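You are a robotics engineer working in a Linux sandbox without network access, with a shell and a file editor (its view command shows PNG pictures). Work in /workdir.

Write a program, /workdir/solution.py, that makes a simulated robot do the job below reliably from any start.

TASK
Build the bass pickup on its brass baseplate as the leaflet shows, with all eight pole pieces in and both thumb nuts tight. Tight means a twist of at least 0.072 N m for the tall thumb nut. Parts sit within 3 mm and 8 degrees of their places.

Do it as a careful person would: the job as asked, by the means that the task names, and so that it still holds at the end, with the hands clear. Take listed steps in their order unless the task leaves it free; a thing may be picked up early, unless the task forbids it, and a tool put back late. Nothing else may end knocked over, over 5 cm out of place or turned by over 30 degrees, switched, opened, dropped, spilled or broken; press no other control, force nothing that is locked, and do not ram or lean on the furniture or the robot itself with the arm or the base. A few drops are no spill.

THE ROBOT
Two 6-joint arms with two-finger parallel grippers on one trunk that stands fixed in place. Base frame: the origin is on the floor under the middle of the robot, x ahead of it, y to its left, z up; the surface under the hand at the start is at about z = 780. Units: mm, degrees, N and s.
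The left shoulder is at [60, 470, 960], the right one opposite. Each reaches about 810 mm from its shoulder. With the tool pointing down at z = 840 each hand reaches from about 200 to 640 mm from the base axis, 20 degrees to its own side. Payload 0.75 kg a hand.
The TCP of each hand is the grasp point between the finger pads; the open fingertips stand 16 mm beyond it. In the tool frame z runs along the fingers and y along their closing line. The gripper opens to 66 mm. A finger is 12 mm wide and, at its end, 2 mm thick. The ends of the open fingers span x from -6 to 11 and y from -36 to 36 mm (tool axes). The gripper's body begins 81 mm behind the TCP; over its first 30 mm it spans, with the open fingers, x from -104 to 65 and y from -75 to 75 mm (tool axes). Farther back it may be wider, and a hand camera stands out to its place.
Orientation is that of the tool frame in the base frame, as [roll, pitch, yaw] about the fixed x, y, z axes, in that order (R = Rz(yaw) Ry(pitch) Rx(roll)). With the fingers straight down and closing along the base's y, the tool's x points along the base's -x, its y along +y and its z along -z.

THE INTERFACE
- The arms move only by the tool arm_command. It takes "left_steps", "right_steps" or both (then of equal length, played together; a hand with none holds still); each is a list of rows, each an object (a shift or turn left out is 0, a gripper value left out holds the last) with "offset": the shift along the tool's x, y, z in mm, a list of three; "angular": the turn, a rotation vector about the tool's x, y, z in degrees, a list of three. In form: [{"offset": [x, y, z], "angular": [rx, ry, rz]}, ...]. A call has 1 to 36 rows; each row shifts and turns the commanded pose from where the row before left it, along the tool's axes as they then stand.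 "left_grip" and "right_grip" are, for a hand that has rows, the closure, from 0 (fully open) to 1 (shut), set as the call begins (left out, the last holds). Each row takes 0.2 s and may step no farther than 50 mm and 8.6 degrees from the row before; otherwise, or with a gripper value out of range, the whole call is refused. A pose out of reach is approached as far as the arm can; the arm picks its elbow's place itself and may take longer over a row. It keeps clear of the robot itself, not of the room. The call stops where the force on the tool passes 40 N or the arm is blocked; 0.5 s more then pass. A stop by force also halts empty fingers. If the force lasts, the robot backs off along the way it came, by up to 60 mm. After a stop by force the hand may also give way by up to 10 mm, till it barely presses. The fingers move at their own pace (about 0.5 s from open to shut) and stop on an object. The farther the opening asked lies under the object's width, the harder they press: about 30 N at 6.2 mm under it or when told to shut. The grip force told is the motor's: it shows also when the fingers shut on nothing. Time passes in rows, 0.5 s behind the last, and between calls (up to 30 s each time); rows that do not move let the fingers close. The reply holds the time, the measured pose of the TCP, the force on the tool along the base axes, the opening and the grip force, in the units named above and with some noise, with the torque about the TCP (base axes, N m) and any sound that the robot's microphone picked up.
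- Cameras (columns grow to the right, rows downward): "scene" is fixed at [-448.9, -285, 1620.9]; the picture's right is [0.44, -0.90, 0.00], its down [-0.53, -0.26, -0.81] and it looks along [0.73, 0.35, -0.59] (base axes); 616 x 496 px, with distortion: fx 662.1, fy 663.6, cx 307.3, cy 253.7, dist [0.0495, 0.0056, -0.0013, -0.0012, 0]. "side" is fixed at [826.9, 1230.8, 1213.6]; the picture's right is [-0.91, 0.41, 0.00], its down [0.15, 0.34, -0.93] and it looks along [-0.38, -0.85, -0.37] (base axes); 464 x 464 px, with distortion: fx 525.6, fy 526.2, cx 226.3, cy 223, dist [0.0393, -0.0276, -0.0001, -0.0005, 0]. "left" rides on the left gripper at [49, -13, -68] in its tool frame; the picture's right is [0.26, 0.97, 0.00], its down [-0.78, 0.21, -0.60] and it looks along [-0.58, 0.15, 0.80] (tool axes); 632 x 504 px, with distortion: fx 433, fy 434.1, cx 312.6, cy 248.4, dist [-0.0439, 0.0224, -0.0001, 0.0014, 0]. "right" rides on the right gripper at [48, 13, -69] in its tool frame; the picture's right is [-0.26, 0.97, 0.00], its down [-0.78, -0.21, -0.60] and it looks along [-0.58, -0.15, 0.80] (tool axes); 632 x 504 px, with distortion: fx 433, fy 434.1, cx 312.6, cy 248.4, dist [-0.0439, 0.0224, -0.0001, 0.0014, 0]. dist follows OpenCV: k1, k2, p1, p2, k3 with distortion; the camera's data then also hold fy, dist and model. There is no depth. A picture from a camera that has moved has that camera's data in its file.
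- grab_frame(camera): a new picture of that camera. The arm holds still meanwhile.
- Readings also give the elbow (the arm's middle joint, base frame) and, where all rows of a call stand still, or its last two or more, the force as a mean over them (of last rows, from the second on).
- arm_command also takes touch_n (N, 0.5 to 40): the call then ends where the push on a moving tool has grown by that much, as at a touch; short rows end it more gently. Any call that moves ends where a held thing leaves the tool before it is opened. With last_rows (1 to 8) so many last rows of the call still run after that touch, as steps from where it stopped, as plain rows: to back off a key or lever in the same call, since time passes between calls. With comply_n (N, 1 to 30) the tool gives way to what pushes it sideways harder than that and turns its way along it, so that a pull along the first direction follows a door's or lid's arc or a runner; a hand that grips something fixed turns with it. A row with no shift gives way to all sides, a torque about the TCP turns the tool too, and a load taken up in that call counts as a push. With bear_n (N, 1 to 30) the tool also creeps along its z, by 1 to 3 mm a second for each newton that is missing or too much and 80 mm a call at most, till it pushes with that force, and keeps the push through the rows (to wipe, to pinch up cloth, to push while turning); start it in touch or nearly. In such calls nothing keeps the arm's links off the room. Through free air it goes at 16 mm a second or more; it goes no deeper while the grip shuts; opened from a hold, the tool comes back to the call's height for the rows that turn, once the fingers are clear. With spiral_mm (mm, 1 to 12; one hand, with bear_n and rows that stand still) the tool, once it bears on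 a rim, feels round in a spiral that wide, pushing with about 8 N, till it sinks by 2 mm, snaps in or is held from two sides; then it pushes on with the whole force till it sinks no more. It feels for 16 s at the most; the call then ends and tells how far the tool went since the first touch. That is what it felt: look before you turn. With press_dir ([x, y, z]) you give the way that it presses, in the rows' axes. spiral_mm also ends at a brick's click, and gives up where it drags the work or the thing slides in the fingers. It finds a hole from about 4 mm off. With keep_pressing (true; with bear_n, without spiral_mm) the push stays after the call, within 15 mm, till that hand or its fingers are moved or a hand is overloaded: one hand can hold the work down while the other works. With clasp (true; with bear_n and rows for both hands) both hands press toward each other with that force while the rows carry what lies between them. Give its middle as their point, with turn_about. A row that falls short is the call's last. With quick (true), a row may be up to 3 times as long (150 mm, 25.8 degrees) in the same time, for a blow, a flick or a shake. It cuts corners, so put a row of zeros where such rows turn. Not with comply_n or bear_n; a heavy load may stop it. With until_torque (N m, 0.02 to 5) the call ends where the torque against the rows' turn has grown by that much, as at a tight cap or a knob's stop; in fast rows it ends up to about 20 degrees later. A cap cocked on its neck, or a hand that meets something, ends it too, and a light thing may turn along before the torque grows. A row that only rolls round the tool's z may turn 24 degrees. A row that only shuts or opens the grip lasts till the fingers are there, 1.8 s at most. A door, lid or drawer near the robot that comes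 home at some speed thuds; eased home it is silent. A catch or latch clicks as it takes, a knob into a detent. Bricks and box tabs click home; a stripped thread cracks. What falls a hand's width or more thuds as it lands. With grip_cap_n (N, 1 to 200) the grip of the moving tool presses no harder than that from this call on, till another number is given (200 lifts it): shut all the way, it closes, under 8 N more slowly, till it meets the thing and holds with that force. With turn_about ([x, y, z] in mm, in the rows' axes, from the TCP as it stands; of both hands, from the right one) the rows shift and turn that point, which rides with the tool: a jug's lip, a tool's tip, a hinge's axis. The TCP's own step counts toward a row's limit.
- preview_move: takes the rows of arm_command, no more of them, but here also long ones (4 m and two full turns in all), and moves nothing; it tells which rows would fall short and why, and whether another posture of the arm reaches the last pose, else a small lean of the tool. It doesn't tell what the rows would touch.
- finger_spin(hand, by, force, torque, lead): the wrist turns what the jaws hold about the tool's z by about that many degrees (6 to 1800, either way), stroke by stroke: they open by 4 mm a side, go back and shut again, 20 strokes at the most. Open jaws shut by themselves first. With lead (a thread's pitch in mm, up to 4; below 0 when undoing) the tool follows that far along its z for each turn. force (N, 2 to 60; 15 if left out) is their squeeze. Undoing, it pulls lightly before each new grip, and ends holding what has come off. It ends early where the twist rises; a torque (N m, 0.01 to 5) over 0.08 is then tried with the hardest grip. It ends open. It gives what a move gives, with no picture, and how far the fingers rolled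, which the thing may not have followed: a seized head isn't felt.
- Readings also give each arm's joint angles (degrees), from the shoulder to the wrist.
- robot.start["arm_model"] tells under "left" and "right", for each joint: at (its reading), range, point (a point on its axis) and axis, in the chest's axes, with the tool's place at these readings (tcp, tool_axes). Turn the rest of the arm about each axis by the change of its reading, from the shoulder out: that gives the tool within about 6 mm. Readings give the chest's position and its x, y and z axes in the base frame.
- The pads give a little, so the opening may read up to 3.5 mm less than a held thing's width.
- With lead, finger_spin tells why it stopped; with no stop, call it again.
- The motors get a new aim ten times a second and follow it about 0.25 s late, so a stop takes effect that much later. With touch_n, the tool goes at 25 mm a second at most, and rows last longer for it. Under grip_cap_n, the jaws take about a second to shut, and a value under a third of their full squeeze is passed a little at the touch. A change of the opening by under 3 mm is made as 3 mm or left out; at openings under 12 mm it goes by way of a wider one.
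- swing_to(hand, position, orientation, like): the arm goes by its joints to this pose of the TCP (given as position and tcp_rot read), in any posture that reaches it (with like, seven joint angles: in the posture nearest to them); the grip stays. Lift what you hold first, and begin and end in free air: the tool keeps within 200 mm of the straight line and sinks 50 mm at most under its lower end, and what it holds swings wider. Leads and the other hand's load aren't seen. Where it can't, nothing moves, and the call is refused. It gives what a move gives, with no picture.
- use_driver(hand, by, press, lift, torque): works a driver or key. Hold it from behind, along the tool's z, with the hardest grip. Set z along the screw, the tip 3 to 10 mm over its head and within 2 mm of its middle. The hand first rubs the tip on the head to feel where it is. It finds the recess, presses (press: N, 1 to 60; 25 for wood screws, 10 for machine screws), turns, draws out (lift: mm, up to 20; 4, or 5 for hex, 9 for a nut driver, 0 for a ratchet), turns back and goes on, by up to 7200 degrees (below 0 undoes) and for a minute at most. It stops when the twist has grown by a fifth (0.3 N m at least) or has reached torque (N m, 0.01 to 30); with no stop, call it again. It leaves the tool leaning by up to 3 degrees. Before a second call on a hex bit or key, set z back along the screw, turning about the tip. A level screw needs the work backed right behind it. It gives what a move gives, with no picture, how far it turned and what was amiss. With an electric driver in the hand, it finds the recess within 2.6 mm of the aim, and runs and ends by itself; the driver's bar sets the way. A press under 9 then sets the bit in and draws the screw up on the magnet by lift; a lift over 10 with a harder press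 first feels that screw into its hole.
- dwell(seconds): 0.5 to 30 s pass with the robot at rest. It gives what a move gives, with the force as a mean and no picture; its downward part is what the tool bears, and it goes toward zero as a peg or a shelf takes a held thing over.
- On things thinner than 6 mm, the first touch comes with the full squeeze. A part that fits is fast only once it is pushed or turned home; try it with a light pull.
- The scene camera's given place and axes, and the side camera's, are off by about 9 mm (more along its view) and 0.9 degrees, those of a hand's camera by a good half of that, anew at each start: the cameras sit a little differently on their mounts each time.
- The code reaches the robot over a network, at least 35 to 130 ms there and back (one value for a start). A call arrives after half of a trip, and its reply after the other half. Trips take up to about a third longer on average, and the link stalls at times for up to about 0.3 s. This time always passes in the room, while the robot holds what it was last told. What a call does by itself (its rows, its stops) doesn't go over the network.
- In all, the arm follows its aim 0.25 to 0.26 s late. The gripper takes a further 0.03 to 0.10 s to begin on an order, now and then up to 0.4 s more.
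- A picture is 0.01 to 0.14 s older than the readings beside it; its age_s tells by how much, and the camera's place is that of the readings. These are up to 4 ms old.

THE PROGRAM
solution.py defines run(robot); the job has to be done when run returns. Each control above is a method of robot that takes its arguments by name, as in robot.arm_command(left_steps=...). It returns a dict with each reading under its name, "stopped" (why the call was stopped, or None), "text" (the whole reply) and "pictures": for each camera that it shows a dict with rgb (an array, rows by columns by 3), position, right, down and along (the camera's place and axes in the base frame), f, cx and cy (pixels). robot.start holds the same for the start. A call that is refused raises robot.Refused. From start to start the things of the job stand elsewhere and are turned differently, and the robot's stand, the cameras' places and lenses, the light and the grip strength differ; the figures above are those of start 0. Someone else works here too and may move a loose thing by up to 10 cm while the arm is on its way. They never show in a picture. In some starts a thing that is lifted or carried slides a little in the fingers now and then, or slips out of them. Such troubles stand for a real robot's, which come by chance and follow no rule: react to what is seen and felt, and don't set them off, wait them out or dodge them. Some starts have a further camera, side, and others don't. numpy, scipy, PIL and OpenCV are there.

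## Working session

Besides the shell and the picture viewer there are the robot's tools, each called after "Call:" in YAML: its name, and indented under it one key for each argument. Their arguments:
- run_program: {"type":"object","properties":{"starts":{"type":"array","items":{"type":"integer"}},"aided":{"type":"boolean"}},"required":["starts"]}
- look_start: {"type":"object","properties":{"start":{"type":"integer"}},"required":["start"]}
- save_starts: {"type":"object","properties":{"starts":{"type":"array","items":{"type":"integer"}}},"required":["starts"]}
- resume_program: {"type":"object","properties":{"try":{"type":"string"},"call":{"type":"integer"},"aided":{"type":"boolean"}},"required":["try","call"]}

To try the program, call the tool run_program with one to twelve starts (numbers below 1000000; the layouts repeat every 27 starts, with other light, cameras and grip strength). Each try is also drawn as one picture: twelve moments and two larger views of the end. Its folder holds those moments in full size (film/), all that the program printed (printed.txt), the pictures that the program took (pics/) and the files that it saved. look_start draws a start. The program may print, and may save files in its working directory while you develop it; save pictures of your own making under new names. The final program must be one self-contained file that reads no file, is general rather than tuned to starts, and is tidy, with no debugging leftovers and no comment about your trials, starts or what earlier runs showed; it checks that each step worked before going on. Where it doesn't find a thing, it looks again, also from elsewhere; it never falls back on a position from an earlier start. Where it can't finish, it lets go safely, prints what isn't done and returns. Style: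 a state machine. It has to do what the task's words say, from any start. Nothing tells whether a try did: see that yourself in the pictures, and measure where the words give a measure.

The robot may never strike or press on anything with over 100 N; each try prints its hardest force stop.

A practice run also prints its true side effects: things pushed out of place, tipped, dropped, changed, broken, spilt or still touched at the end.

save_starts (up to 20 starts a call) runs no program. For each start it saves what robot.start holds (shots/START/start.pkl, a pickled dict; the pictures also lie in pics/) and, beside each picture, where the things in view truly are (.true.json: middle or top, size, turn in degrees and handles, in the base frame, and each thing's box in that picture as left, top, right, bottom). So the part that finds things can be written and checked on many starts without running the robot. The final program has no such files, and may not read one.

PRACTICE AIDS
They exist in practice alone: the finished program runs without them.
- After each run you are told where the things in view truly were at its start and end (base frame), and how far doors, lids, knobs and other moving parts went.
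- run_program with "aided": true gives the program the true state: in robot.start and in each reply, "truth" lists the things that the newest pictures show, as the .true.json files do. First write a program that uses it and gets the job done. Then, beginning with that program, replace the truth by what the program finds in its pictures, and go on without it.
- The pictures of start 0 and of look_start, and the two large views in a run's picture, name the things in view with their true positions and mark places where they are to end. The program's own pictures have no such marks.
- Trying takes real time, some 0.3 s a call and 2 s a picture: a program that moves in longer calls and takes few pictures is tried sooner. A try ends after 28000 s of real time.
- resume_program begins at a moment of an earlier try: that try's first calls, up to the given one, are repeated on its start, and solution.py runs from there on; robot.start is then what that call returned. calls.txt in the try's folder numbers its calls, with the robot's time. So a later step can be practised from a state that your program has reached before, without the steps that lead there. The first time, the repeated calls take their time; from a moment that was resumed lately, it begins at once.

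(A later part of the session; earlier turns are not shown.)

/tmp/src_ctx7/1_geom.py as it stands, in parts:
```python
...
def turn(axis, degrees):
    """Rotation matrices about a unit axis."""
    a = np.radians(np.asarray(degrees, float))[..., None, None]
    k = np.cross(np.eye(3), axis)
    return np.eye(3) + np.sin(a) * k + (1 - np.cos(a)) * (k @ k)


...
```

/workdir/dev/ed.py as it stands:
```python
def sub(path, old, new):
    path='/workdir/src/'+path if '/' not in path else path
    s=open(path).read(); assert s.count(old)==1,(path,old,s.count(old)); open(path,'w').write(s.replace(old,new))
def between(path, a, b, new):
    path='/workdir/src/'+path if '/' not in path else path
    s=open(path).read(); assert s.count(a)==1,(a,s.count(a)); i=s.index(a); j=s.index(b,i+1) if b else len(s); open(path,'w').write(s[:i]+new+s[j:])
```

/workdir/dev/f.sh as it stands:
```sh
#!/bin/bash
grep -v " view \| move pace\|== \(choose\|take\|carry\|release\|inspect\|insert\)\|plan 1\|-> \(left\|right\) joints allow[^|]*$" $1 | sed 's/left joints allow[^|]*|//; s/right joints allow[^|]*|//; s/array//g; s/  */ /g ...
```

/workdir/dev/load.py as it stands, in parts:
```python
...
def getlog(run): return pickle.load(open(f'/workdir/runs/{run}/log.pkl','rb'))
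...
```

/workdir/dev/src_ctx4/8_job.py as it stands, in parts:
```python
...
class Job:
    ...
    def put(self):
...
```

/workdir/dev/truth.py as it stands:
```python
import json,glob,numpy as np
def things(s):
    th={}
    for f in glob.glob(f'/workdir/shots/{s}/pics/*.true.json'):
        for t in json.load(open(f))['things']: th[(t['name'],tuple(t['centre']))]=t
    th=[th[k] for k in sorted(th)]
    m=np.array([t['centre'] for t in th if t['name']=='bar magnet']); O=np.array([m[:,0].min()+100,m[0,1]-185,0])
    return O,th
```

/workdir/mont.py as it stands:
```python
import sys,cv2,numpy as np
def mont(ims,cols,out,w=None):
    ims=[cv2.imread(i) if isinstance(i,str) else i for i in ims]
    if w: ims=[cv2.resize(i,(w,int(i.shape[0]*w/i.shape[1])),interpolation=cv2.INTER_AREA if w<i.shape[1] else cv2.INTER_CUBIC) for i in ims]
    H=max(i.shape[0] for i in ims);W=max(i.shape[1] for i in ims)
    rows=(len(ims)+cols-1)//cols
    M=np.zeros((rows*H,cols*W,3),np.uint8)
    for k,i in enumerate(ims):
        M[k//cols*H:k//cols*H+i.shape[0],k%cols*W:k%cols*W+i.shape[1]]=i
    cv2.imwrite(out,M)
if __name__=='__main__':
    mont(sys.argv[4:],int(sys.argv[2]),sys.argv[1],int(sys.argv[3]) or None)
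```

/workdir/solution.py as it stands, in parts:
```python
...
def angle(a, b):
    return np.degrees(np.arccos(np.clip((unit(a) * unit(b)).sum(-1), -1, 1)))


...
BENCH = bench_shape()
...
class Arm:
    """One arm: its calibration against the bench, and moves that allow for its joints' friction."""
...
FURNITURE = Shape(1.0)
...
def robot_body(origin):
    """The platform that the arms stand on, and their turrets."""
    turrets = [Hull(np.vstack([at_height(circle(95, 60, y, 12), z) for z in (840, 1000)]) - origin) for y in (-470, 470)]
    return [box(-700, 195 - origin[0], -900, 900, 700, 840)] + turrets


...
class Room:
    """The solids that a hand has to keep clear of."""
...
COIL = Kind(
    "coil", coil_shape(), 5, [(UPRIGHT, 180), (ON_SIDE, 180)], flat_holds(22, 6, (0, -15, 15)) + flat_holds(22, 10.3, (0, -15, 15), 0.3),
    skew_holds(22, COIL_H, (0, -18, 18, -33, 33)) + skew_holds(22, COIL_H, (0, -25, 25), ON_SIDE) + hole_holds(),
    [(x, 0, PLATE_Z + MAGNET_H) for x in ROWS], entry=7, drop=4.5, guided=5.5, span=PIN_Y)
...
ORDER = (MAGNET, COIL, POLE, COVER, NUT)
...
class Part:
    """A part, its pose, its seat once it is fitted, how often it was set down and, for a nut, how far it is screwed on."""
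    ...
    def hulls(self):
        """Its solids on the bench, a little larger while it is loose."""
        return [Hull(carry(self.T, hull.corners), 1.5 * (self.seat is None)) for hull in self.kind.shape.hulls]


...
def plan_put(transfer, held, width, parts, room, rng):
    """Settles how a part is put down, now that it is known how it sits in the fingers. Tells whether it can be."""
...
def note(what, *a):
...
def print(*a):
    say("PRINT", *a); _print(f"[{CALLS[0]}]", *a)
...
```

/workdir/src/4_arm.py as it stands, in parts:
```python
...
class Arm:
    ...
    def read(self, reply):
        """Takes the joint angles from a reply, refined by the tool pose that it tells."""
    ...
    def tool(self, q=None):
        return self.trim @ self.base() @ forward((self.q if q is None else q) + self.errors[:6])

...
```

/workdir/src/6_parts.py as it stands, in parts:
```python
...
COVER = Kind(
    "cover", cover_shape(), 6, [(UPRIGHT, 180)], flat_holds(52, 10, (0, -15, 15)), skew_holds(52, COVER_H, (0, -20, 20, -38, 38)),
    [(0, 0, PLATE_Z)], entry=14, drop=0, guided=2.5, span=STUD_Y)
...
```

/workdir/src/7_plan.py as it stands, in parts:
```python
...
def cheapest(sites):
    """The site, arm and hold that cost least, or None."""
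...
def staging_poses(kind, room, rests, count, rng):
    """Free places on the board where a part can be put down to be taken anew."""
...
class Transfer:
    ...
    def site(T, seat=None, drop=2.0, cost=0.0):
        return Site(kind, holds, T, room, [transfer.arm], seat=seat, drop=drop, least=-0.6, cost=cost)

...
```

```bash
cd /workdir; dev/f.sh runs/023_start82/log.txt 200 | awk -F'[][]' '$2>=90 && $2<=539' | grep -v "route\|home\|down" | head -120
```

```text
[99] 186s  {'bear_n': 6, 'spiral_mm': 2.5, 'press_dir': [-0.005, 0.012, 1.0]} -> the left tool went since the first touch: [0.5, 0.0, -2.6]
[100] 186s held magnet [-0.08 0.08 0.52 0.14 -0.12 -0.24] 1.00/43 F[-6.2 10.4 11.2] gap 10.8 g 32.5
[100] 186s felt -0.7 [-0.55 1.4 0.74 0.18 -0.13 -0.15] F[-6.2 10.4 11.2] gap 10.8 g 32.5
[107] 198s cant 0.79 0.65 0.81 2
[107] 198s seated magnet 1 [ 0.83 -1.24 0.53 -0.21 -0.71 -0.01] 0.79/316 first 0.79 truth (([ -8., -11., 798.]), -90.0, 0)
[107] 198s == approach coil [-80.1 69.85 799.39] left seat 0 lean 0 open 22.0/34.0 cpu 36
[109] 204s seen coil [-80.1 69.85 799.39] [ 0.06 -0.1 -0.04] 0 deg 0.84/213
[117] 212s take [ 1.09 0.56 0.4 -0.12 0.14 -0.08] F[-0.2 -0.4 3. ] gap 33.9 g 0.0
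[120] 215s held coil [-0.32 0.08 -0.25 0.49 -0.79 0.15] 0.86/146 F[ 0.5 -0.1 -5.6] gap 20.6 g 33.1
[120] 215s put seat 0 [-11.5 0. 802. ] up [0. 0. 1.] lean 1 open 33.6 drop 0.0
[122] 217s held coil [ 0.14 -0.18 -0.19 1.26 0.04 -0.06] 0.73/146 F[-6.5 11.2 -0.6] gap 20.6 g 33.2
[134] 229s seated coil 0 [ 0.71 -0.62 -0. -0.69 0.04 -0.16] 0.97/216 first 0.97 truth (([-31., -10., 808.]), -90.0, 0)
[134] 229s == approach coil [111.38 151.62 791.36] left seat None makeshift lean 24 open 15.8/19.8 cpu 37
[136] 235s seen coil [111.38 151.62 791.36] NONE
[136] 235s PRINT a coil is not where it should be
[136] 235s == search
[144] 248s stock {}
[144] 248s == approach coil [110.2 181.95 791.81] left seat None makeshift lean 24 open 15.8/22.8 cpu 41
[146] 256s seen coil [110.2 181.95 791.81] [ 0.1 0.17 -0.03] 0 deg 0.73/220
[154] 263s take [-0.62 0.54 -1.31 0.15 0.24 -0.24] F[-2.9 2.1 3.7] gap 22.8 g 0.0
[157] 266s held coil slid [ 0.06 0.46 1.18 6. 1.44 -0.29] 0.78/141 F[ 2.1 -1. -5.8] gap 12.9 g 32.6
[157] 266s put seat None [-79.62 -21.42 804.1 ] up [-0.03 0.99 0.11] lean 24 open 25.9 drop 0.0
[159] 273s held coil [ 0.27 -0.01 0.08 0.11 -0.01 0.01] 0.81/138 F[-6.4 9.6 0.8] gap 12.9 g 33.0
[167] 282s seen coil [-79.62 -21.42 798.5 ] [-7.03 -2.96 4.61] 90 deg 0.96/230
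[167] 282s == approach coil [-86.65 -24.39 803.11] right seat None makeshift lean 0 open 13.0/25.0 cpu 44
[170] 292s seen coil [-86.65 -24.39 803.11] [-0.11 0.59 0.03] 0 deg 0.76/225
[178] 299s take [ 0.74 -0.21 -0.03 0.06 -0.11 0.06] F[1.5 0.4 2.6] gap 25.2 g 0.1
[181] 302s held coil [ 0.17 -0.03 -0.82 0.75 -0.02 0.37] 0.94/134 F[ 0.8 0.5 -5.1] gap 12.2 g 32.9
[181] 302s put seat None [-73.55 24.18 803.05] up [ 0. -1. 0.01] lean 0 open 25.2 drop 0.0
[183] 310s held coil [ 0.27 0.09 -0.58 0.16 0.04 -0.06] 0.96/134 F[ -6. -14.2 -1. ] gap 12.2 g 32.4
[194] 320s seen coil [-73.55 24.18 798.5 ] [-7.1 1.19 4.61] 90 deg 0.76/233
[194] 320s == approach coil [-80.65 25.37 803.11] left seat None makeshift lean 8 open 13.6/25.6 cpu 46
[197] 331s seen coil [-80.65 25.37 803.11] [-0.09 -0.58 0.05] 0 deg 0.87/195
[205] 338s take [ 0.62 -0.29 -0.19 -0.09 0.06 -0.4 ] F[ 1.4 -0.1 3. ] gap 26.2 g 0.0
[208] 341s held coil slid [ 1.08 0.13 -1.67 -4.15 -0.69 0.04] 0.99/107 F[ 1.4 -1.7 -6.2] gap 12.2 g 33.3
[208] 341s put seat None [-53.61 78.91 804.52] up [ 0.02 1. -0.08] lean 8 open 25.2 drop 0.0
[210] 349s held coil [-0.02 -0.07 -0.1 -0.16 0.18 0.16] 0.91/106 F[ 0.1 -1.1 2.2] gap 12.2 g 33.4
[219] 358s seen coil [-53.61 78.91 798.5 ] [-6.56 2.06 4.59] 90 deg 0.90/223
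[219] 358s == approach coil [-60.17 80.96 803.09] left seat None makeshift lean 0 open 13.0/25.0 cpu 49
[221] 364s seen coil [-60.17 80.96 803.09] [-0.23 0.88 0.04] 0 deg 0.73/223
[229] 372s take [-0.19 -0.12 0.59 -0.02 0.09 -0.1 ] F[ 1. -0.3 3.1] gap 25.2 g 0.1
[232] 375s held coil [ 0.37 0.13 -0.77 -0.29 0.11 -0.05] 0.95/105 F[ 0.5 0.4 -4.7] gap 12.2 g 33.1
[232] 375s put seat None [-43.5 45.04 803.1 ] up [ 0. -1. -0.01] lean 0 open 25.2 drop 0.0
[234] 381s held coil [ 0.04 -0.1 -0.31 -0.05 0.18 0.12] 0.91/103 F[-4.4 7.4 0.6] gap 12.2 g 33.1
[245] 392s seen coil [-43.5 45.04 798.5 ] [-6.79 -0.77 4.59] 90 deg 0.70/223
[245] 392s == approach coil [-50.29 44.26 803.09] right seat None makeshift lean 12 open 13.0/25.0 cpu 51
[248] 405s seen coil [-50.29 44.26 803.09] [-0.01 -0.1 0.06] 0 deg 0.75/241
[256] 413s take [ 1.42 1.19 -1.17 0.11 -0.29 0.18] F[1.2 0.6 3. ] gap 25.2 g 0.0
[259] 416s held coil [-0.39 -0. -1.57 0.89 0.11 -0. ] 0.93/142 F[ 1.2 2.4 -5.7] gap 12.2 g 32.7
[259] 416s put seat None [-75.98 -2.54 803.14] up [0. 1. 0.01] lean 12 open 25.2 drop 0.0
[261] 418s held coil [-0.01 0.05 -0.28 0.15 0.07 0.02] 0.94/140 F[ 7. 12.9 -2. ] gap 12.2 g 32.9
[272] 429s seen coil [-75.98 -2.54 798.5 ] [4.72 3.19 4.53] 90 deg 0.72/247
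[272] 429s == approach coil [-71.26 0.65 803.03] right seat None makeshift lean 12 open 13.0/25.0 cpu 53
[274] 431s seen coil [-71.26 0.65 803.03] [ 0.22 -0.26 0.02] 0 deg 0.69/236
[282] 439s take [ 0.65 1.13 0.88 0.16 -0.22 -0.21] F[-0.4 -1.6 2.7] gap 25.2 g 0.2
[285] 442s held coil [ 1.03 0.03 -0.9 0.42 0.01 0.63] 0.96/137 F[ 0.3 3.1 -5.1] gap 12.2 g 32.8
[285] 442s put seat None [ 28.54 -170.71 803.01] up [-0. 1. 0.] lean 12 open 25.2 drop 0.0
[287] 445s held coil [ 0.14 0.06 -0.38 0.12 0.17 -0.03] 0.91/137 F[0.7 0.6 3.5] gap 12.2 g 33.4
[299] 457s seen coil [ 28.54 -170.71 798.5 ] [ 7.82 -9.06 4.61] 90 deg 0.77/211
[299] 457s == approach coil [ 36.36 -179.77 803.11] right seat None makeshift lean 0 open 13.0/25.0 cpu 55
[301] 459s seen coil [ 36.36 -179.77 803.11] [-1.17 10.29 0.02] 0 deg 0.78/273
[301] 459s == approach coil [ 35.19 -169.47 803.13] right seat None makeshift lean 12 open 13.0/25.0 cpu 56
[303] 462s seen coil [ 35.19 -169.47 803.13] [-0.06 0.48 0.03] 0 deg 0.72/245
[311] 470s take [ 0.39 -0.3 0.71 -0.08 -0.2 -0.24] F[0.5 1.9 3.8] gap 25.2 g 0.2
[314] 473s held coil [ 0.66 0.1 -0.76 0.34 0.05 0.94] 0.94/134 F[ 1.5 1.7 -5. ] gap 12.2 g 33.0
[314] 473s put seat None [-74.8 6.11 803.23] up [-0.01 1. 0.01] lean 12 open 25.2 drop 0.0
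[316] 478s held coil [ 0.22 0.01 -0.2 0.09 0.05 -0.01] 0.92/133 F[-3.4 -7. 0.1] gap 12.2 g 33.5
[327] 489s seen coil [-74.8 6.11 798.5 ] [-4.6 5.45 4.57] 90 deg 0.74/223
[327] 489s == approach coil [-79.4 11.56 803.07] left seat None makeshift lean 12 open 13.0/25.0 cpu 58
[330] 499s seen coil [-79.4 11.56 803.07] [-0.61 -1.47 0.06] 0 deg 0.71/225
[338] 507s take [ 0.44 -0.65 0.55 -0.3 0.01 0.03] F[-0.6 0.2 2.6] gap 25.2 g 0.0
[341] 510s held coil [ 0.14 0.05 -0.19 0.57 -0.04 -0.1 ] 1.00/108 F[ 1.7 -1.1 -6. ] gap 12.2 g 33.2
[341] 510s put seat None [-48.64 88.64 803.21] up [ 0.01 -1. 0. ] lean 12 open 25.2 drop 0.0
[343] 516s held coil [ 0.14 -0.1 -0.61 -0.01 0.09 0.06] 0.94/108 F[ 0.3 -0.3 1.8] gap 12.2 g 33.0
[355] 527s seen coil [-48.64 88.64 798.5 ] [-7.49 0.55 4.55] 90 deg 0.73/231
[355] 527s == approach coil [-56.14 89.19 803.05] left seat None makeshift lean 8 open 13.6/25.6 cpu 60
[357] 534s seen coil [-56.14 89.19 803.05] [-0.19 0.75 0.06] 0 deg 0.84/215
[365] 542s take [ 0.04 -0.1 0.32 -0.09 0.31 -0.24] F[ 1. -2.2 3.1] gap 25.2 g 0.0
[368] 545s held coil slid [ 0.12 0.2 -0.64 -4.43 -1.28 0.19] 1.00/105 F[ 1.4 -0.3 -6.5] gap 12.2 g 33.6
[368] 545s put seat None [-84.37 18.2 804.82] up [ 0.02 1. -0.08] lean 8 open 25.2 drop 0.0
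[370] 551s held coil [ 0.08 -0.03 -0.39 -0.05 0.17 0. ] 0.92/103 F[-4. 9.1 -0.6] gap 12.2 g 32.8
[381] 562s seen coil [-84.37 18.2 798.5 ] [-4.9 -2.29 4.59] 90 deg 0.84/223
[381] 562s == approach coil [-89.26 15.91 803.09] right seat None makeshift lean 0 open 13.0/25.0 cpu 63
[384] 572s seen coil [-89.26 15.91 803.09] [-0.66 0.37 0.03] 0 deg 0.66/242
[392] 580s take [ 0.94 0.08 1.19 0.42 -0.07 -0.2 ] F[-0.5 -0.9 2.4] gap 25.2 g 0.2
[395] 582s held coil [-0.04 0.03 -0.78 0.12 0.2 0.12] 0.95/133 F[ 1.7 5.7 -5.6] gap 12.2 g 32.9
[395] 582s put seat None [-83.52 -9.54 803.05] up [ 0. -1. 0.] lean 0 open 25.2 drop 0.0
[397] 590s held coil [ 0.1 0.1 -0.43 0.16 0.12 -0.08] 0.96/132 F[ 5.5 12.6 -1.6] gap 12.2 g 33.3
[409] 601s seen coil [-83.52 -9.54 798.5 ] [-5.93 -0.32 4.56] 90 deg 0.75/239
[409] 601s == approach coil [-89.45 -9.86 803.06] right seat None makeshift lean 0 open 13.0/25.0 cpu 65
[411] 608s seen coil [-89.45 -9.86 803.06] [ 0.11 -0.17 0.03] 0 deg 0.79/239
[419] 615s take [ 0.5 -0.25 0.75 -0.01 0.01 -0.23] F[1.3 1.1 3.5] gap 25.2 g 0.1
[422] 618s held coil [ 0.68 0.04 -0.95 0.47 0.14 0.45] 0.98/133 F[ 2.1 3.5 -5.3] gap 12.2 g 32.9
[422] 618s put seat None [-106.5 -5.1 803.16] up [-0. 1. 0.01] lean 0 open 25.2 drop 0.0
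[424] 620s held coil [ 0.24 0.06 -0.37 0.11 0.07 -0. ] 0.96/133 F[ -5.4 -10.3 -0.8] gap 12.2 g 33.1
[435] 631s seen coil [-106.5 -5.1 798.5] [ 6.03 -0.25 4.54] 90 deg 0.76/239
[435] 631s == approach coil [-100.47 -5.35 803.04] left seat None makeshift lean 8 open 13.6/25.6 cpu 67
[438] 641s seen coil [-100.47 -5.35 803.04] [-0.37 0.12 0.07] 0 deg 0.92/227
[446] 649s take [ 0.55 0.39 -0.02 -0. -0.09 -0.25] F[ 0.6 -0.2 3.6] gap 25.5 g 0.1
[449] 652s held coil slid [ 0.37 0.24 -0.97 -4.49 1.5 -0.07] 1.00/107 F[ 1.1 -1.5 -5. ] gap 12.2 g 32.8
[449] 652s put seat None [-66.46 4.55 804.73] up [-0.02 1. -0.08] lean 8 open 25.2 drop 0.0
[451] 655s held coil [ 0.03 0.01 -0.06 -0.08 -0.09 -0.04] 0.99/107 F[-7.2 9.6 0.2] gap 12.2 g 33.1
[459] 664s seen coil [-66.46 4.55 798.5 ] [4.52 0.72 4.59] 90 deg 0.86/222
[459] 664s == approach coil [-61.94 5.27 803.09] right seat None makeshift lean 14 open 13.6/25.6 cpu 70
[462] 674s seen coil [-61.94 5.27 803.09] [0.44 0.02 0.08] 0 deg 0.84/233
[470] 682s take [ 2.26 2.73 -1.16 0.32 -0.2 -0.28] F[-1.5 -3. 2.3] gap 25.2 g 0.0
[473] 685s held coil slid [-0.08 0.15 -2.02 4.97 0.47 -1. ] 0.99/141 F[ 0.2 2.6 -6.2] gap 12.2 g 32.9
[473] 685s put seat None [-111.35 18.73 803.26] up [-0.01 1. 0.09] lean 14 open 25.2 drop 0.0
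[475] 688s held coil [-0.02 -0.01 0.11 0.04 -0.15 0. ] 0.97/142 F[ 5.8 12. -3.3] gap 12.2 g 32.9
[487] 699s seen coil [-111.35 18.73 798.5 ] [7.14 2.58 4.56] 90 deg 0.84/255
[487] 699s == approach coil [-104.21 21.31 803.06] left seat None makeshift lean 8 open 13.6/25.6 cpu 74
[490] 709s seen coil [-104.21 21.31 803.06] [-0.46 0.16 0.07] 0 deg 0.87/211
[498] 717s take [ 0.15 -0.61 1.15 -0.16 -0.08 -0.46] F[ 0.1 -0.5 2.8] gap 25.5 g 0.0
[501] 720s held coil slid [ 0.66 0.33 -1.39 -4.45 0.97 0.13] 1.00/108 F[ 0.9 -0.5 -5.9] gap 12.2 g 33.2
[501] 720s put seat None [-76.27 -1.65 804.34] up [-0.01 1. -0.08] lean 8 open 25.2 drop 0.0
[503] 723s held coil [ 0.01 0.01 -0.05 -0.07 -0.05 -0.02] 1.00/107 F[-5.5 9.6 -0.9] gap 12.2 g 32.8
[512] 732s seen coil [-76.27 -1.65 798.5 ] [4.89 1.05 4.57] 90 deg 0.87/216
[512] 732s == approach coil [-71.38 -0.6 803.07] right seat None makeshift lean 12 open 13.0/25.0 cpu 77
[515] 742s seen coil [-71.38 -0.6 803.07] [0.07 0.44 0.05] 0 deg 0.68/241
[523] 750s take [ 1.35 1.39 -0.19 0.29 -0.34 -0.42] F[-2.6 -5.8 2.1] gap 25.2 g 0.0
```

```bash
cd /workdir && cat > /tmp/e.py <<'E'
exec(open('dev/ed.py').read())
between('src/7_plan.py','''    if not best:
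        rolls =''','''    if best:
        transfer.target''','''    rolls = (0, 90, 90) if kind.round else (0,) if kind is COVER else (0, -25, 25, -48, 48)
    for rests in (turn(X, rolls), [(transfer.arm.tool() @ held)[:3, :3]]):
        best = best or cheapest([site(T, drop=5.0, cost=25 * (1 - np.abs(T[2, :3]).max()) + np.hypot(T[0, 3] + 40, T[1, 3] / 3) / 30)
                                 for T in staging_poses(kind, room, rests, 100, rng)])
''')
E
python /tmp/e.py; sed -n '/^def plan_put/,/^def plan_strokes/p' src/7_plan.py; cat dev/p1.py; cat build.sh; grep -h "put seat None\|seen coil" runs/015_start1/log.txt | head
```

```text
def plan_put(transfer, held, width, parts, room, rng):
    """Settles how a part is put down, now that it is known how it sits in the fingers. Tells whether it can be."""
    kind, holds = transfer.part.kind, Holds([(inverse(held), width, 0, True)])

    def site(T, seat=None, drop=2.0, cost=0.0):
        return Site(kind, holds, T, room, [transfer.arm], seat=seat, drop=drop, least=-0.6, cost=cost)

    if transfer.seat is not None:
        best = cheapest([site(kind.seats[k], k, 1.15 * kind.drop, 2.0 * (k != transfer.seat)) for k in free_seats(kind, parts)])
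    else:
        best = transfer.target is not None and cheapest([site(transfer.target)])
    rolls = (0, 90, 90) if kind.round else (0,) if kind is COVER else (0, -25, 25, -48, 48)
    for rests in (turn(X, rolls), [(transfer.arm.tool() @ held)[:3, :3]]):
        best = best or cheapest([site(T, drop=5.0, cost=25 * (1 - np.abs(T[2, :3]).max()) + np.hypot(T[0, 3] + 40, T[1, 3] / 3) / 30)
                                 for T in staging_poses(kind, room, rests, 100, rng)])
    if best:
        transfer.target, transfer.seat, transfer.put = best[0].T, best[0].seat, best[0].grips[best[1:]]
    return bool(best)


def plan_strokes(nut, room, arms, active):
exec(open('dev/load.py').read())
KN={'bar magnet':MAGNET,'pickup coil':COIL,'pole piece':POLE,'pickup cover':COVER,'tall thumb nut':NUT}
def truth_parts(O,th):
    P=[]
    for t in th:
        k=KN.get(t['name'])
        if not k: continue
        c=np.array(t['centre'])-O; tilt=t['tilt']
        if k.round: rest=UPRIGHT if tilt<30 else ON_HEAD if tilt>150 else ON_SIDE
        else: rest=UPRIGHT if tilt<60 else ON_SIDE
        z=798 if k is MAGNET else BOARD_Z if inside(BOARD,c) else TABLE_Z
        P.append(Part(k,k.resting(rest,np.array([[c[0],c[1],t['yaw'],z]]))[0]))
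        if tilt<2 and not k.round: P[-1].T=pose(turn(Z,t['yaw']),[c[0],c[1],c[2]-k.middle[2]])
    return P
class R0: pass
def note(w,*a):
    global last
    if w=='plan': last=a
    if w=='route': ROUTES.append(a)
ROUTES=[]
def go(room,arm,q,cloud,rng,out):
    t=time.process_time()
    try: room.route(arm,q,cloud,rng)
    except Setback: out.append('NOWAY'); ROUTES.append((9,0,0,0))
    t=time.process_time()-t
    if ROUTES[-1][0]!=0.2 or t>1: out.append('(route %s %.1fs)'%(ROUTES[-1],t))
    arm.q=q
if __name__=='__main__':
  for s in map(int,sys.argv[1:]):
    O,th=things(s); r=R0(); r.start=pickle.load(open(f'shots/{s}/start.pkl','rb')); parts=truth_parts(O,th)
    arms=[Arm(r,h,O) for h in('left','right')]; plat=robot_body(O*[1,1,0]); active=arms[1]
    def room_without(x): return Room(FURNITURE.hulls+BENCH.hulls+plat+[h for p in parts if p is not x for h in p.hulls()])
    out=[]; t0=time.process_time(); rng=np.random.default_rng(1)
    for k in ORDER:
        n=0
        while any(p.kind is k and p.seat is None for p in parts) and n<24:
            t=plan_take(k,parts,room_without,arms,active,rng); n+=1
            if t is None: out.append('FAIL:%s%s'%(k.name,[(p.centre.round(),p.T[:3,2].round(1)) for p in parts if p.kind is k and p.seat is None])); break
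            mk=t.target is None; h=inverse(t.part.T)@t.take.tool; seat=t.seat
            if not plan_put(t,inverse(h),t.take.width,parts,room_without(t.part),rng): out.append('NOPUT:'+k.name); break
            if t.arm is not active or n==1 and k is MAGNET: t.arm.q=backward(pose(DOWN,(210,0,150)))
            go(room_without(None),t.arm,t.arm.joints(t.take.tool@shift(z=-HOVER)),hand_balls(t.take.opening),rng,out)
            t.arm.q=t.arm.joints(shift(z=HOVER)@t.take.tool)
            go(room_without(t.part),t.arm,t.arm.joints(shift(z=HOVER)@t.put.tool),np.vstack([hand_balls(t.take.width),moved(inverse(h),t.part.kind.balls)]),rng,out)
            t.arm.q=t.arm.joints(t.put.tool@shift(z=-HOVER))
            active=t.arm; t.part.T,t.part.seat=t.target,t.seat
            if not k.round and t.target[2,2]<.99: t.part.T=k.resting(UPRIGHT,np.array([[*k.centre(t.target)[:2],np.degrees(np.arctan2(t.target[1,0],t.target[0,0])),BOARD_Z]]))[0]
            txt='%s%s%s%d/%d'%(k.name[0] if k is not COVER else 'V',t.arm.hand[0].upper(),'*' if mk else '~' if t.seat is None else '',angle(t.take.tool[:3,2],-Z).round(),angle(t.put.tool[:3,2],-Z).round())+('!' if t.take.opening-t.take.width<5 else '')+('?' if seat!=t.seat else '')
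            if mk: txt+='(w%.0f tip%.0f at%s)'%(t.take.width,np.degrees(np.arcsin(h[2,1])),carry(h,PINCH[None])[0].round())
            if mk or t.seat is None or k is MAGNET or '?' in txt: out.append(txt)
    for p in parts:
        if p.kind is NUT and p.seat is not None:
            for p.snug in (False,True):
                st=plan_strokes(p,room_without(p),arms,active); out.append('S:'+('%s/l%.0f/s%.0f/z%.0f'%(st[0].hand[0],angle(st[1][:3,2],-Z),st[2],carry(st[1],PINCH[None])[0,2]-800) if st else 'FAIL'))
    print(s,'%.0fs'%(time.process_time()-t0),*out,flush=True)
#!/bin/bash
# build.sh final | build.sh dev/experiment.py
cd /workdir
if [ "$1" = final ]; then cat src/*.py | grep -v '#dev$' > solution.py; else cat src/*.py dev/dbg.py "$@" > solution.py; fi
python -m py_compile solution.py && wc -l solution.py
[100] 216s seen coil [-80.03  69.99 799.54] [-0.02 -0.13 -0.03] 0 deg 0.99/220
[137] 257s seen coil [111.32 151.83 791.3 ] [-0.02 -0.05  0.03] 0 deg 0.83/227
[148] 268s put seat None [ 39.75 245.18 800.17] up [0.   0.74 0.67] lean 56 open 25.2 drop 0.0
[151] 280s put seat None [ 39.75 245.18 800.17] up [0.   0.74 0.67] lean 56 open 25.2 drop 0.0
[162] 291s seen coil [ 40.   250.   804.52] [-4.09 -2.86 -5.78] 48 deg 0.84/245
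[164] 298s seen coil [ 35.91 247.14 798.74] [-0.05 -0.36  0.14] 0 deg 0.73/284
[175] 309s put seat None [-80.  25. 792.] up [0. 0. 1.] lean 15 open 34.8 drop 0.0
[188] 324s seen coil [-80.   25.  798.5] [0.93 0.3  0.05] 0 deg 0.67/284
[190] 327s seen coil [-79.07  25.3  798.55] [-0.5   0.12  0.08] 0 deg 0.95/222
[201] 337s put seat None [-57.25  34.92 796.65] up [0.   0.42 0.91] lean 24 open 34.0 drop 0.0
```

```bash
cd /workdir && ./build.sh final && python - <<'E'
import ast,re,collections
s=open('solution.py').read(); t=ast.parse(s)
names=collections.Counter(re.findall(r'[A-Za-z_]\w*',s))
defs=set()
for n in ast.walk(t):
    if isinstance(n,(ast.FunctionDef,ast.ClassDef)): defs.add(n.name)
    if isinstance(n,ast.Name) and isinstance(n.ctx,ast.Store): defs.add(n.id)
    if isinstance(n,ast.Attribute) and isinstance(n.ctx,ast.Store): defs.add(n.attr)
    if isinstance(n,ast.arg): defs.add(n.arg)
    if isinstance(n,ast.alias): defs.add(n.asname or n.name)
print('once:',[d for d in defs if names[d]==1])
print('lines',s.count('\n'),'longest',max(map(len,s.splitlines())), 'dev' in s, 'note(' in s, 'open(' in s, 'truth' in s)
E
head -40 solution.py; grep -n "#" solution.py | grep -v "^[0-9]*:# ---" | cut -c1-190; python -m pyflakes solution.py 2>&1 | head
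```

```text
2154 solution.py
once: ['__len__', 'ONTO_WOOD']
lines 2154 longest 158 True False False False
"""Builds the bass pickup: two magnets, two coils, eight pole pieces, the cover, two thumb nuts.

All planning is done in the bench frame: the base frame shifted sideways so that its z axis
goes through the middle of the baseplate. Each arm is calibrated against the work board with
its hand camera, the parts are found by fitting their outlines to the pictures, and a state
machine fetches and fits them one by one, checking each step. Units: mm, degrees, N and s.
"""
import copy
import itertools

import cv2
import numpy as np
from scipy.optimize import nnls
from scipy.spatial import ConvexHull
from scipy.spatial.transform import Rotation


class Setback(Exception):
    """A step did not work; the state machine decides how to go on."""


# ---------------------------------------------------------------- geometry

X, Y, Z = np.eye(3)


def turn(axis, degrees):
    """Rotation matrices about a unit axis."""
    a = np.radians(np.asarray(degrees, float))[..., None, None]
    k = np.cross(np.eye(3), axis)
    return np.eye(3) + np.sin(a) * k + (1 - np.cos(a)) * (k @ k)


def pose(rotation=np.eye(3), position=(0, 0, 0)):
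    """Homogeneous 4 x 4 poses."""
    rotation, position = np.asarray(rotation, float), np.asarray(position, float)
    T = np.zeros(np.broadcast_shapes(rotation.shape[:-2], position.shape[:-1]) + (4, 4))
    T[..., :3, :3], T[..., :3, 3], T[..., 3, 3] = rotation, position, 1
    return T

103:# Tones: how the colour changes from the inside of an edge to its outside.
314:# A finger, for one on the tool's +y side with the jaws shut: the four corners of its tip and of
315:# its root (near and far from the camera, inner and outer), and the block that carries it.
569:# The joints' softness: masses (kg) at elbow, wrist and tool; degrees of sag and of play, fixed and per N m.
573:# What calibration finds, and how large it usually is: the joints' zeros, the place of the
574:# shoulder relative to the bench, the place of the camera on the hand.
578:# The least that waist, shoulder and elbow must turn (degrees per mm of a run-up) for friction to hold steady.
664:    # Where the arm truly is.
758:    # Moves. The aim is the commanded pose in the shoulder's frame; it is only guessed after a stop or a push.
907:# The furniture round the bench: table, flight case, guitar, leaflet and its stand, valves, plug.
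1234:# Ways in which a part may have slipped in the fingers, and those by which a makeshift hold may have righted it.
1679:# A nut needs at least so many degrees to come down. The torques read for tight allow for the wrist's own friction.
1712:    # What is known.
1732:    # Getting about and looking.
1830:    # Handling a part.
1871:    # The states.
python3.13: No module named pyflakes
```

```bash
cd /workdir && grep -n "ONTO_WOOD\|dev" solution.py | cut -c1-170; cat > dev/p3.py <<'E'
exec(open('dev/load.py').read())
run='023_start82'; L=getlog(run); K={k.name:k for k in ORDER}
O,_=things(1); r=type('R',(),{})(); r.start=pickle.load(open('shots/1/start.pkl','rb')); arms={h:Arm(r,h,O) for h in('left','right')}
for call,hand,gap in ((157,'left',12.9),(181,'right',12.2),(208,'left',12.2)):
    P=[e for e in L if e[0]=='parts' and e[1]<call][-1]; parts=[Part(K[n],T,s) for n,T,s in P[2]]
    part=next(p for p in parts if p.kind is COIL and p.seat is None); held=[e for e in L if e[0]=='held' and e[1]==call][0][4]
    t=type('T',(),{})(); t.part,t.arm,t.seat,t.target=part,arms[hand],None,None
    room=Room(FURNITURE.hulls+BENCH.hulls+robot_body(O*[1,1,0])+[h for p in parts if p is not part for h in p.hulls()])
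    print(call,plan_put(t,held,gap+1,parts,room,np.random.default_rng(1)),t.target[:3,3],t.target[2,:3],angle(t.put.tool[:3,2],-Z),t.put.drop,flush=True)
E
(OPENBLAS_NUM_THREADS=1 timeout 200 python -u dev/p3.py > /tmp/a.txt 2>&1 & OPENBLAS_NUM_THREADS=1 timeout 200 python -u dev/p1.py 1 > /tmp/b.txt 2>&1; wait); cat /tmp/a.txt /tmp/b.txt
```

```text
85:    """Information matrix of a pose from its standard deviations along and about the axes of T."""
105:OFF_WOOD, ONTO_WOOD, OFF_BLUE = (-1, 0, 0), (1, 0, 0), (0.7, 0, -0.3)
157 True [ 35.75 127.7  800.17] [0.   0.74 0.67] 60.01282586061504 4.285714285714286
181 True [-91.89  95.55 800.17] [ 0.   -0.74  0.67] 41.2517396875251 0.0
208 True [-55.17  59.96 800.17] [ 0.   -0.74  0.67] 38.15603560551412 0.0
1 65s mL0/0 mL0/0 cL*27/42(w16 tip-66 at[-0.  5.  6.]) pR~25/25 tR~21/18 S:r/l0/s108/z16 S:r/l0/s36/z10 S:l/l0/s108/z16 S:l/l0/s36/z10
```

```bash
cd /workdir && dev/f.sh runs/023_start93/log.txt 170 | awk -F'[][]' '$2>=128 && $2<=150' | grep -v "route" | head -14; dev/f.sh runs/023_start101/log.txt 170 | awk -F'[][]' '$2>=78 && $2<=94' | grep -v "route" | head -14;  dev/f.sh runs/023_start92/log.txt 170 | awk -F'[][]' '$2>=598 && $2<=615' | grep -v "route" | head -8; grep -h " tight " runs/023*/log.txt | tr '\n' ';'
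```

```text
[128] 201s take [ 0.77 -0.62 0.93 -0.43 -0.17 0.26] F[-2. 1.5 2.8] gap 25.9 g 0.0
[131] 204s held coil [ 0.32 -0.13 -0.37 -1. 0.33 -0.22] 0.82/147 F[ 2.2 -1.4 -5.2] gap 20.6 g 33.6
[131] 204s put seat 1 [ 11.5 0. 802. ] up [0. 0. 1.] lean 8 open 33.6 drop 3.7
[133] 207s held coil [ 0.03 0.03 -0.04 -0.32 0.07 -0.07] 0.85/147 F[ 7. -9.5 -2.1] gap 20.6 g 33.1
[137] 211s home [0.08 0.43 0.57] [-0.11 -0.12 0.25] lead [-0.21 -0.16 0. ] off 0.49
[138] 212s down 5.8 [-0.24 0.41 -5.79 -0.07 -0.07 0.15] F[ 1.4 -2.2 2.4] gap 20.6 g 32.8
[139] 213s down 4.5 [-0.53 0.19 -4.51 -0.01 -0.01 0.04] F[ 3.9 -5.1 5.5] gap 20.6 g 32.4
[140] 214s down 3.7 [-0.77 0.01 -3.69 0.13 0.1 -0.16] F[ 8. -9.8 9.9] gap 20.6 g 33.0
[143] 216s seated coil 1 [-0.19 -0.74 0.69 -2.35 11.46 -0.5 ] 0.82/193 first 0.56 truth (([ -3., -10., 810.]), 90.0, 12)
[147] 223s cant 0.89 0.41 0.89 2
[147] 223s seated coil 1 [-0.6 0.02 2.64 -0.08 12.48 -0.07] 0.89/474 first 0.48 truth (([ -3., -10., 810.]), 90.0, 12)
[147] 223s PRINT the coil does not sit right
[147] 223s == approach coil [ 12.3 0.02 810.98] left seat None makeshift lean 15 open 22.0/34.0 cpu 36
[149] 228s seen coil [ 12.3 0.02 810.98] [ 0.18 -0.24 -0.52] 2 deg 0.99/234
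[78] 146s down 11.2 [ -0.02 -0.01 -11.22 -0.07 -0.11 0.34] F[ 1.4 -0.7 3.5] gap 10.8 g 23.5
[79] 147s down 6.0 [ 0.57 -0.66 -6. -0.1 -0.13 0.33] F[1.3 0.3 2.4] gap 10.8 g 24.3
[80] 148s down 2.0 [ 0.19 -0.16 -2.04 -0.02 -0.07 0.33] F[-0.2 1.4 7.9] gap 10.8 g 24.0
[81] 148s down 2.0 [ 0.11 -0.17 -2.04 -0.01 -0.06 0.33] F[-4.6 5.3 9.5] gap 10.8 g 23.8
[82] 149s down 2.0 [-0.01 0. -2. 0. -0.02 0.34] F[-3.8 2.4 11.3] gap 10.8 g 23.5
[84] 167s  {'bear_n': 6, 'spiral_mm': 2.5, 'press_dir': [-0.006, 0.007, 1.0]} -> the left tool went since the first touch: [1.9, 1.5, -3.1]
[85] 167s held magnet [-0. -0.12 0.1 0. -0.01 -0.49] 1.00/28 F[-8.6 -1.1 11.7] gap 10.8 g 24.4
[85] 167s felt -1.2 [-1.42 -1.19 1.21 0.24 -0.46 0.83] F[-8.6 -1.1 11.7] gap 10.8 g 24.4
[92] 180s cant 0.64 0.59 0.84 2
[92] 180s seated magnet 1 [-1.42 1.42 2.29 -0.26 12.21 -0.15] 0.84/302 first 0.64 truth (([ 4., -9., 798.]), -90.0, 0)
[92] 180s PRINT the magnet does not sit right
[92] 180s == approach magnet [ 10.82 1.44 800.71] left seat None makeshift lean 12 open 12.0/24.0 cpu 32
[94] 187s seen magnet [ 10.82 1.44 800.71] [-0.23 0.34 0.05] 1 deg 0.83/118
[599] 806s seen thumb nut [-80. 85. 800.98] [-0.79 2.12 -0. ] 0 deg 0.85/130
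[599] 806s == approach thumb nut [-80.79 87.12 800.97] right seat 1 lean 46 open 16.8/28.8 cpu 100
[602] 816s seen thumb nut [-80.79 87.12 800.97] NONE
[602] 816s PRINT a thumb nut is not where it should be
[602] 816s == search
[613] 838s stock {}
[613] 838s == approach thumb nut [-71. 31.05 801.02] left seat 1 lean 41 open 16.8/28.8 cpu 106
[615] 844s seen thumb nut [-71. 31.05 801.02] [ 0.6 -0.34 0.02] 1 deg 0.87/84
[934] 1394s tight True 2283 0.203;[955] 1418s tight True 2232 0.186;[722] 1100s tight True 2298 0.197;[747] 1135s tight True 2215 0.167;[680] 961s tight True 2247 0.210;[698] 980s tight True 2209 0.227;[744] 1034s tight True 2244 0.252;[770] 1070s tight True 2172 0.251;[796] 1123s tight True 2251 0.183;[816] 1150s tight True 2274 0.177;[698] 974s tight True 2248 0.221;[726] 1012s tight True 2204 0.209;[741] 1072s tight True 2336 0.240;[760] 1101s tight True 2334 0.180;
```

```bash
cd /workdir && sed -i 's/^OFF_WOOD, ONTO_WOOD, OFF_BLUE = (-1, 0, 0), (1, 0, 0), (0.7, 0, -0.3)/OFF_WOOD, OFF_BLUE = (-1, 0, 0), (0.7, 0, -0.3)/' src/2_shapes.py && ./build.sh final && python -c "import solution; print('ok')" && grep -n "\.fit\b\|self.origin\|note(" solution.py; cp solution.py dev/bak/final_024.py
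```

```text
2154 solution.py
ok
```

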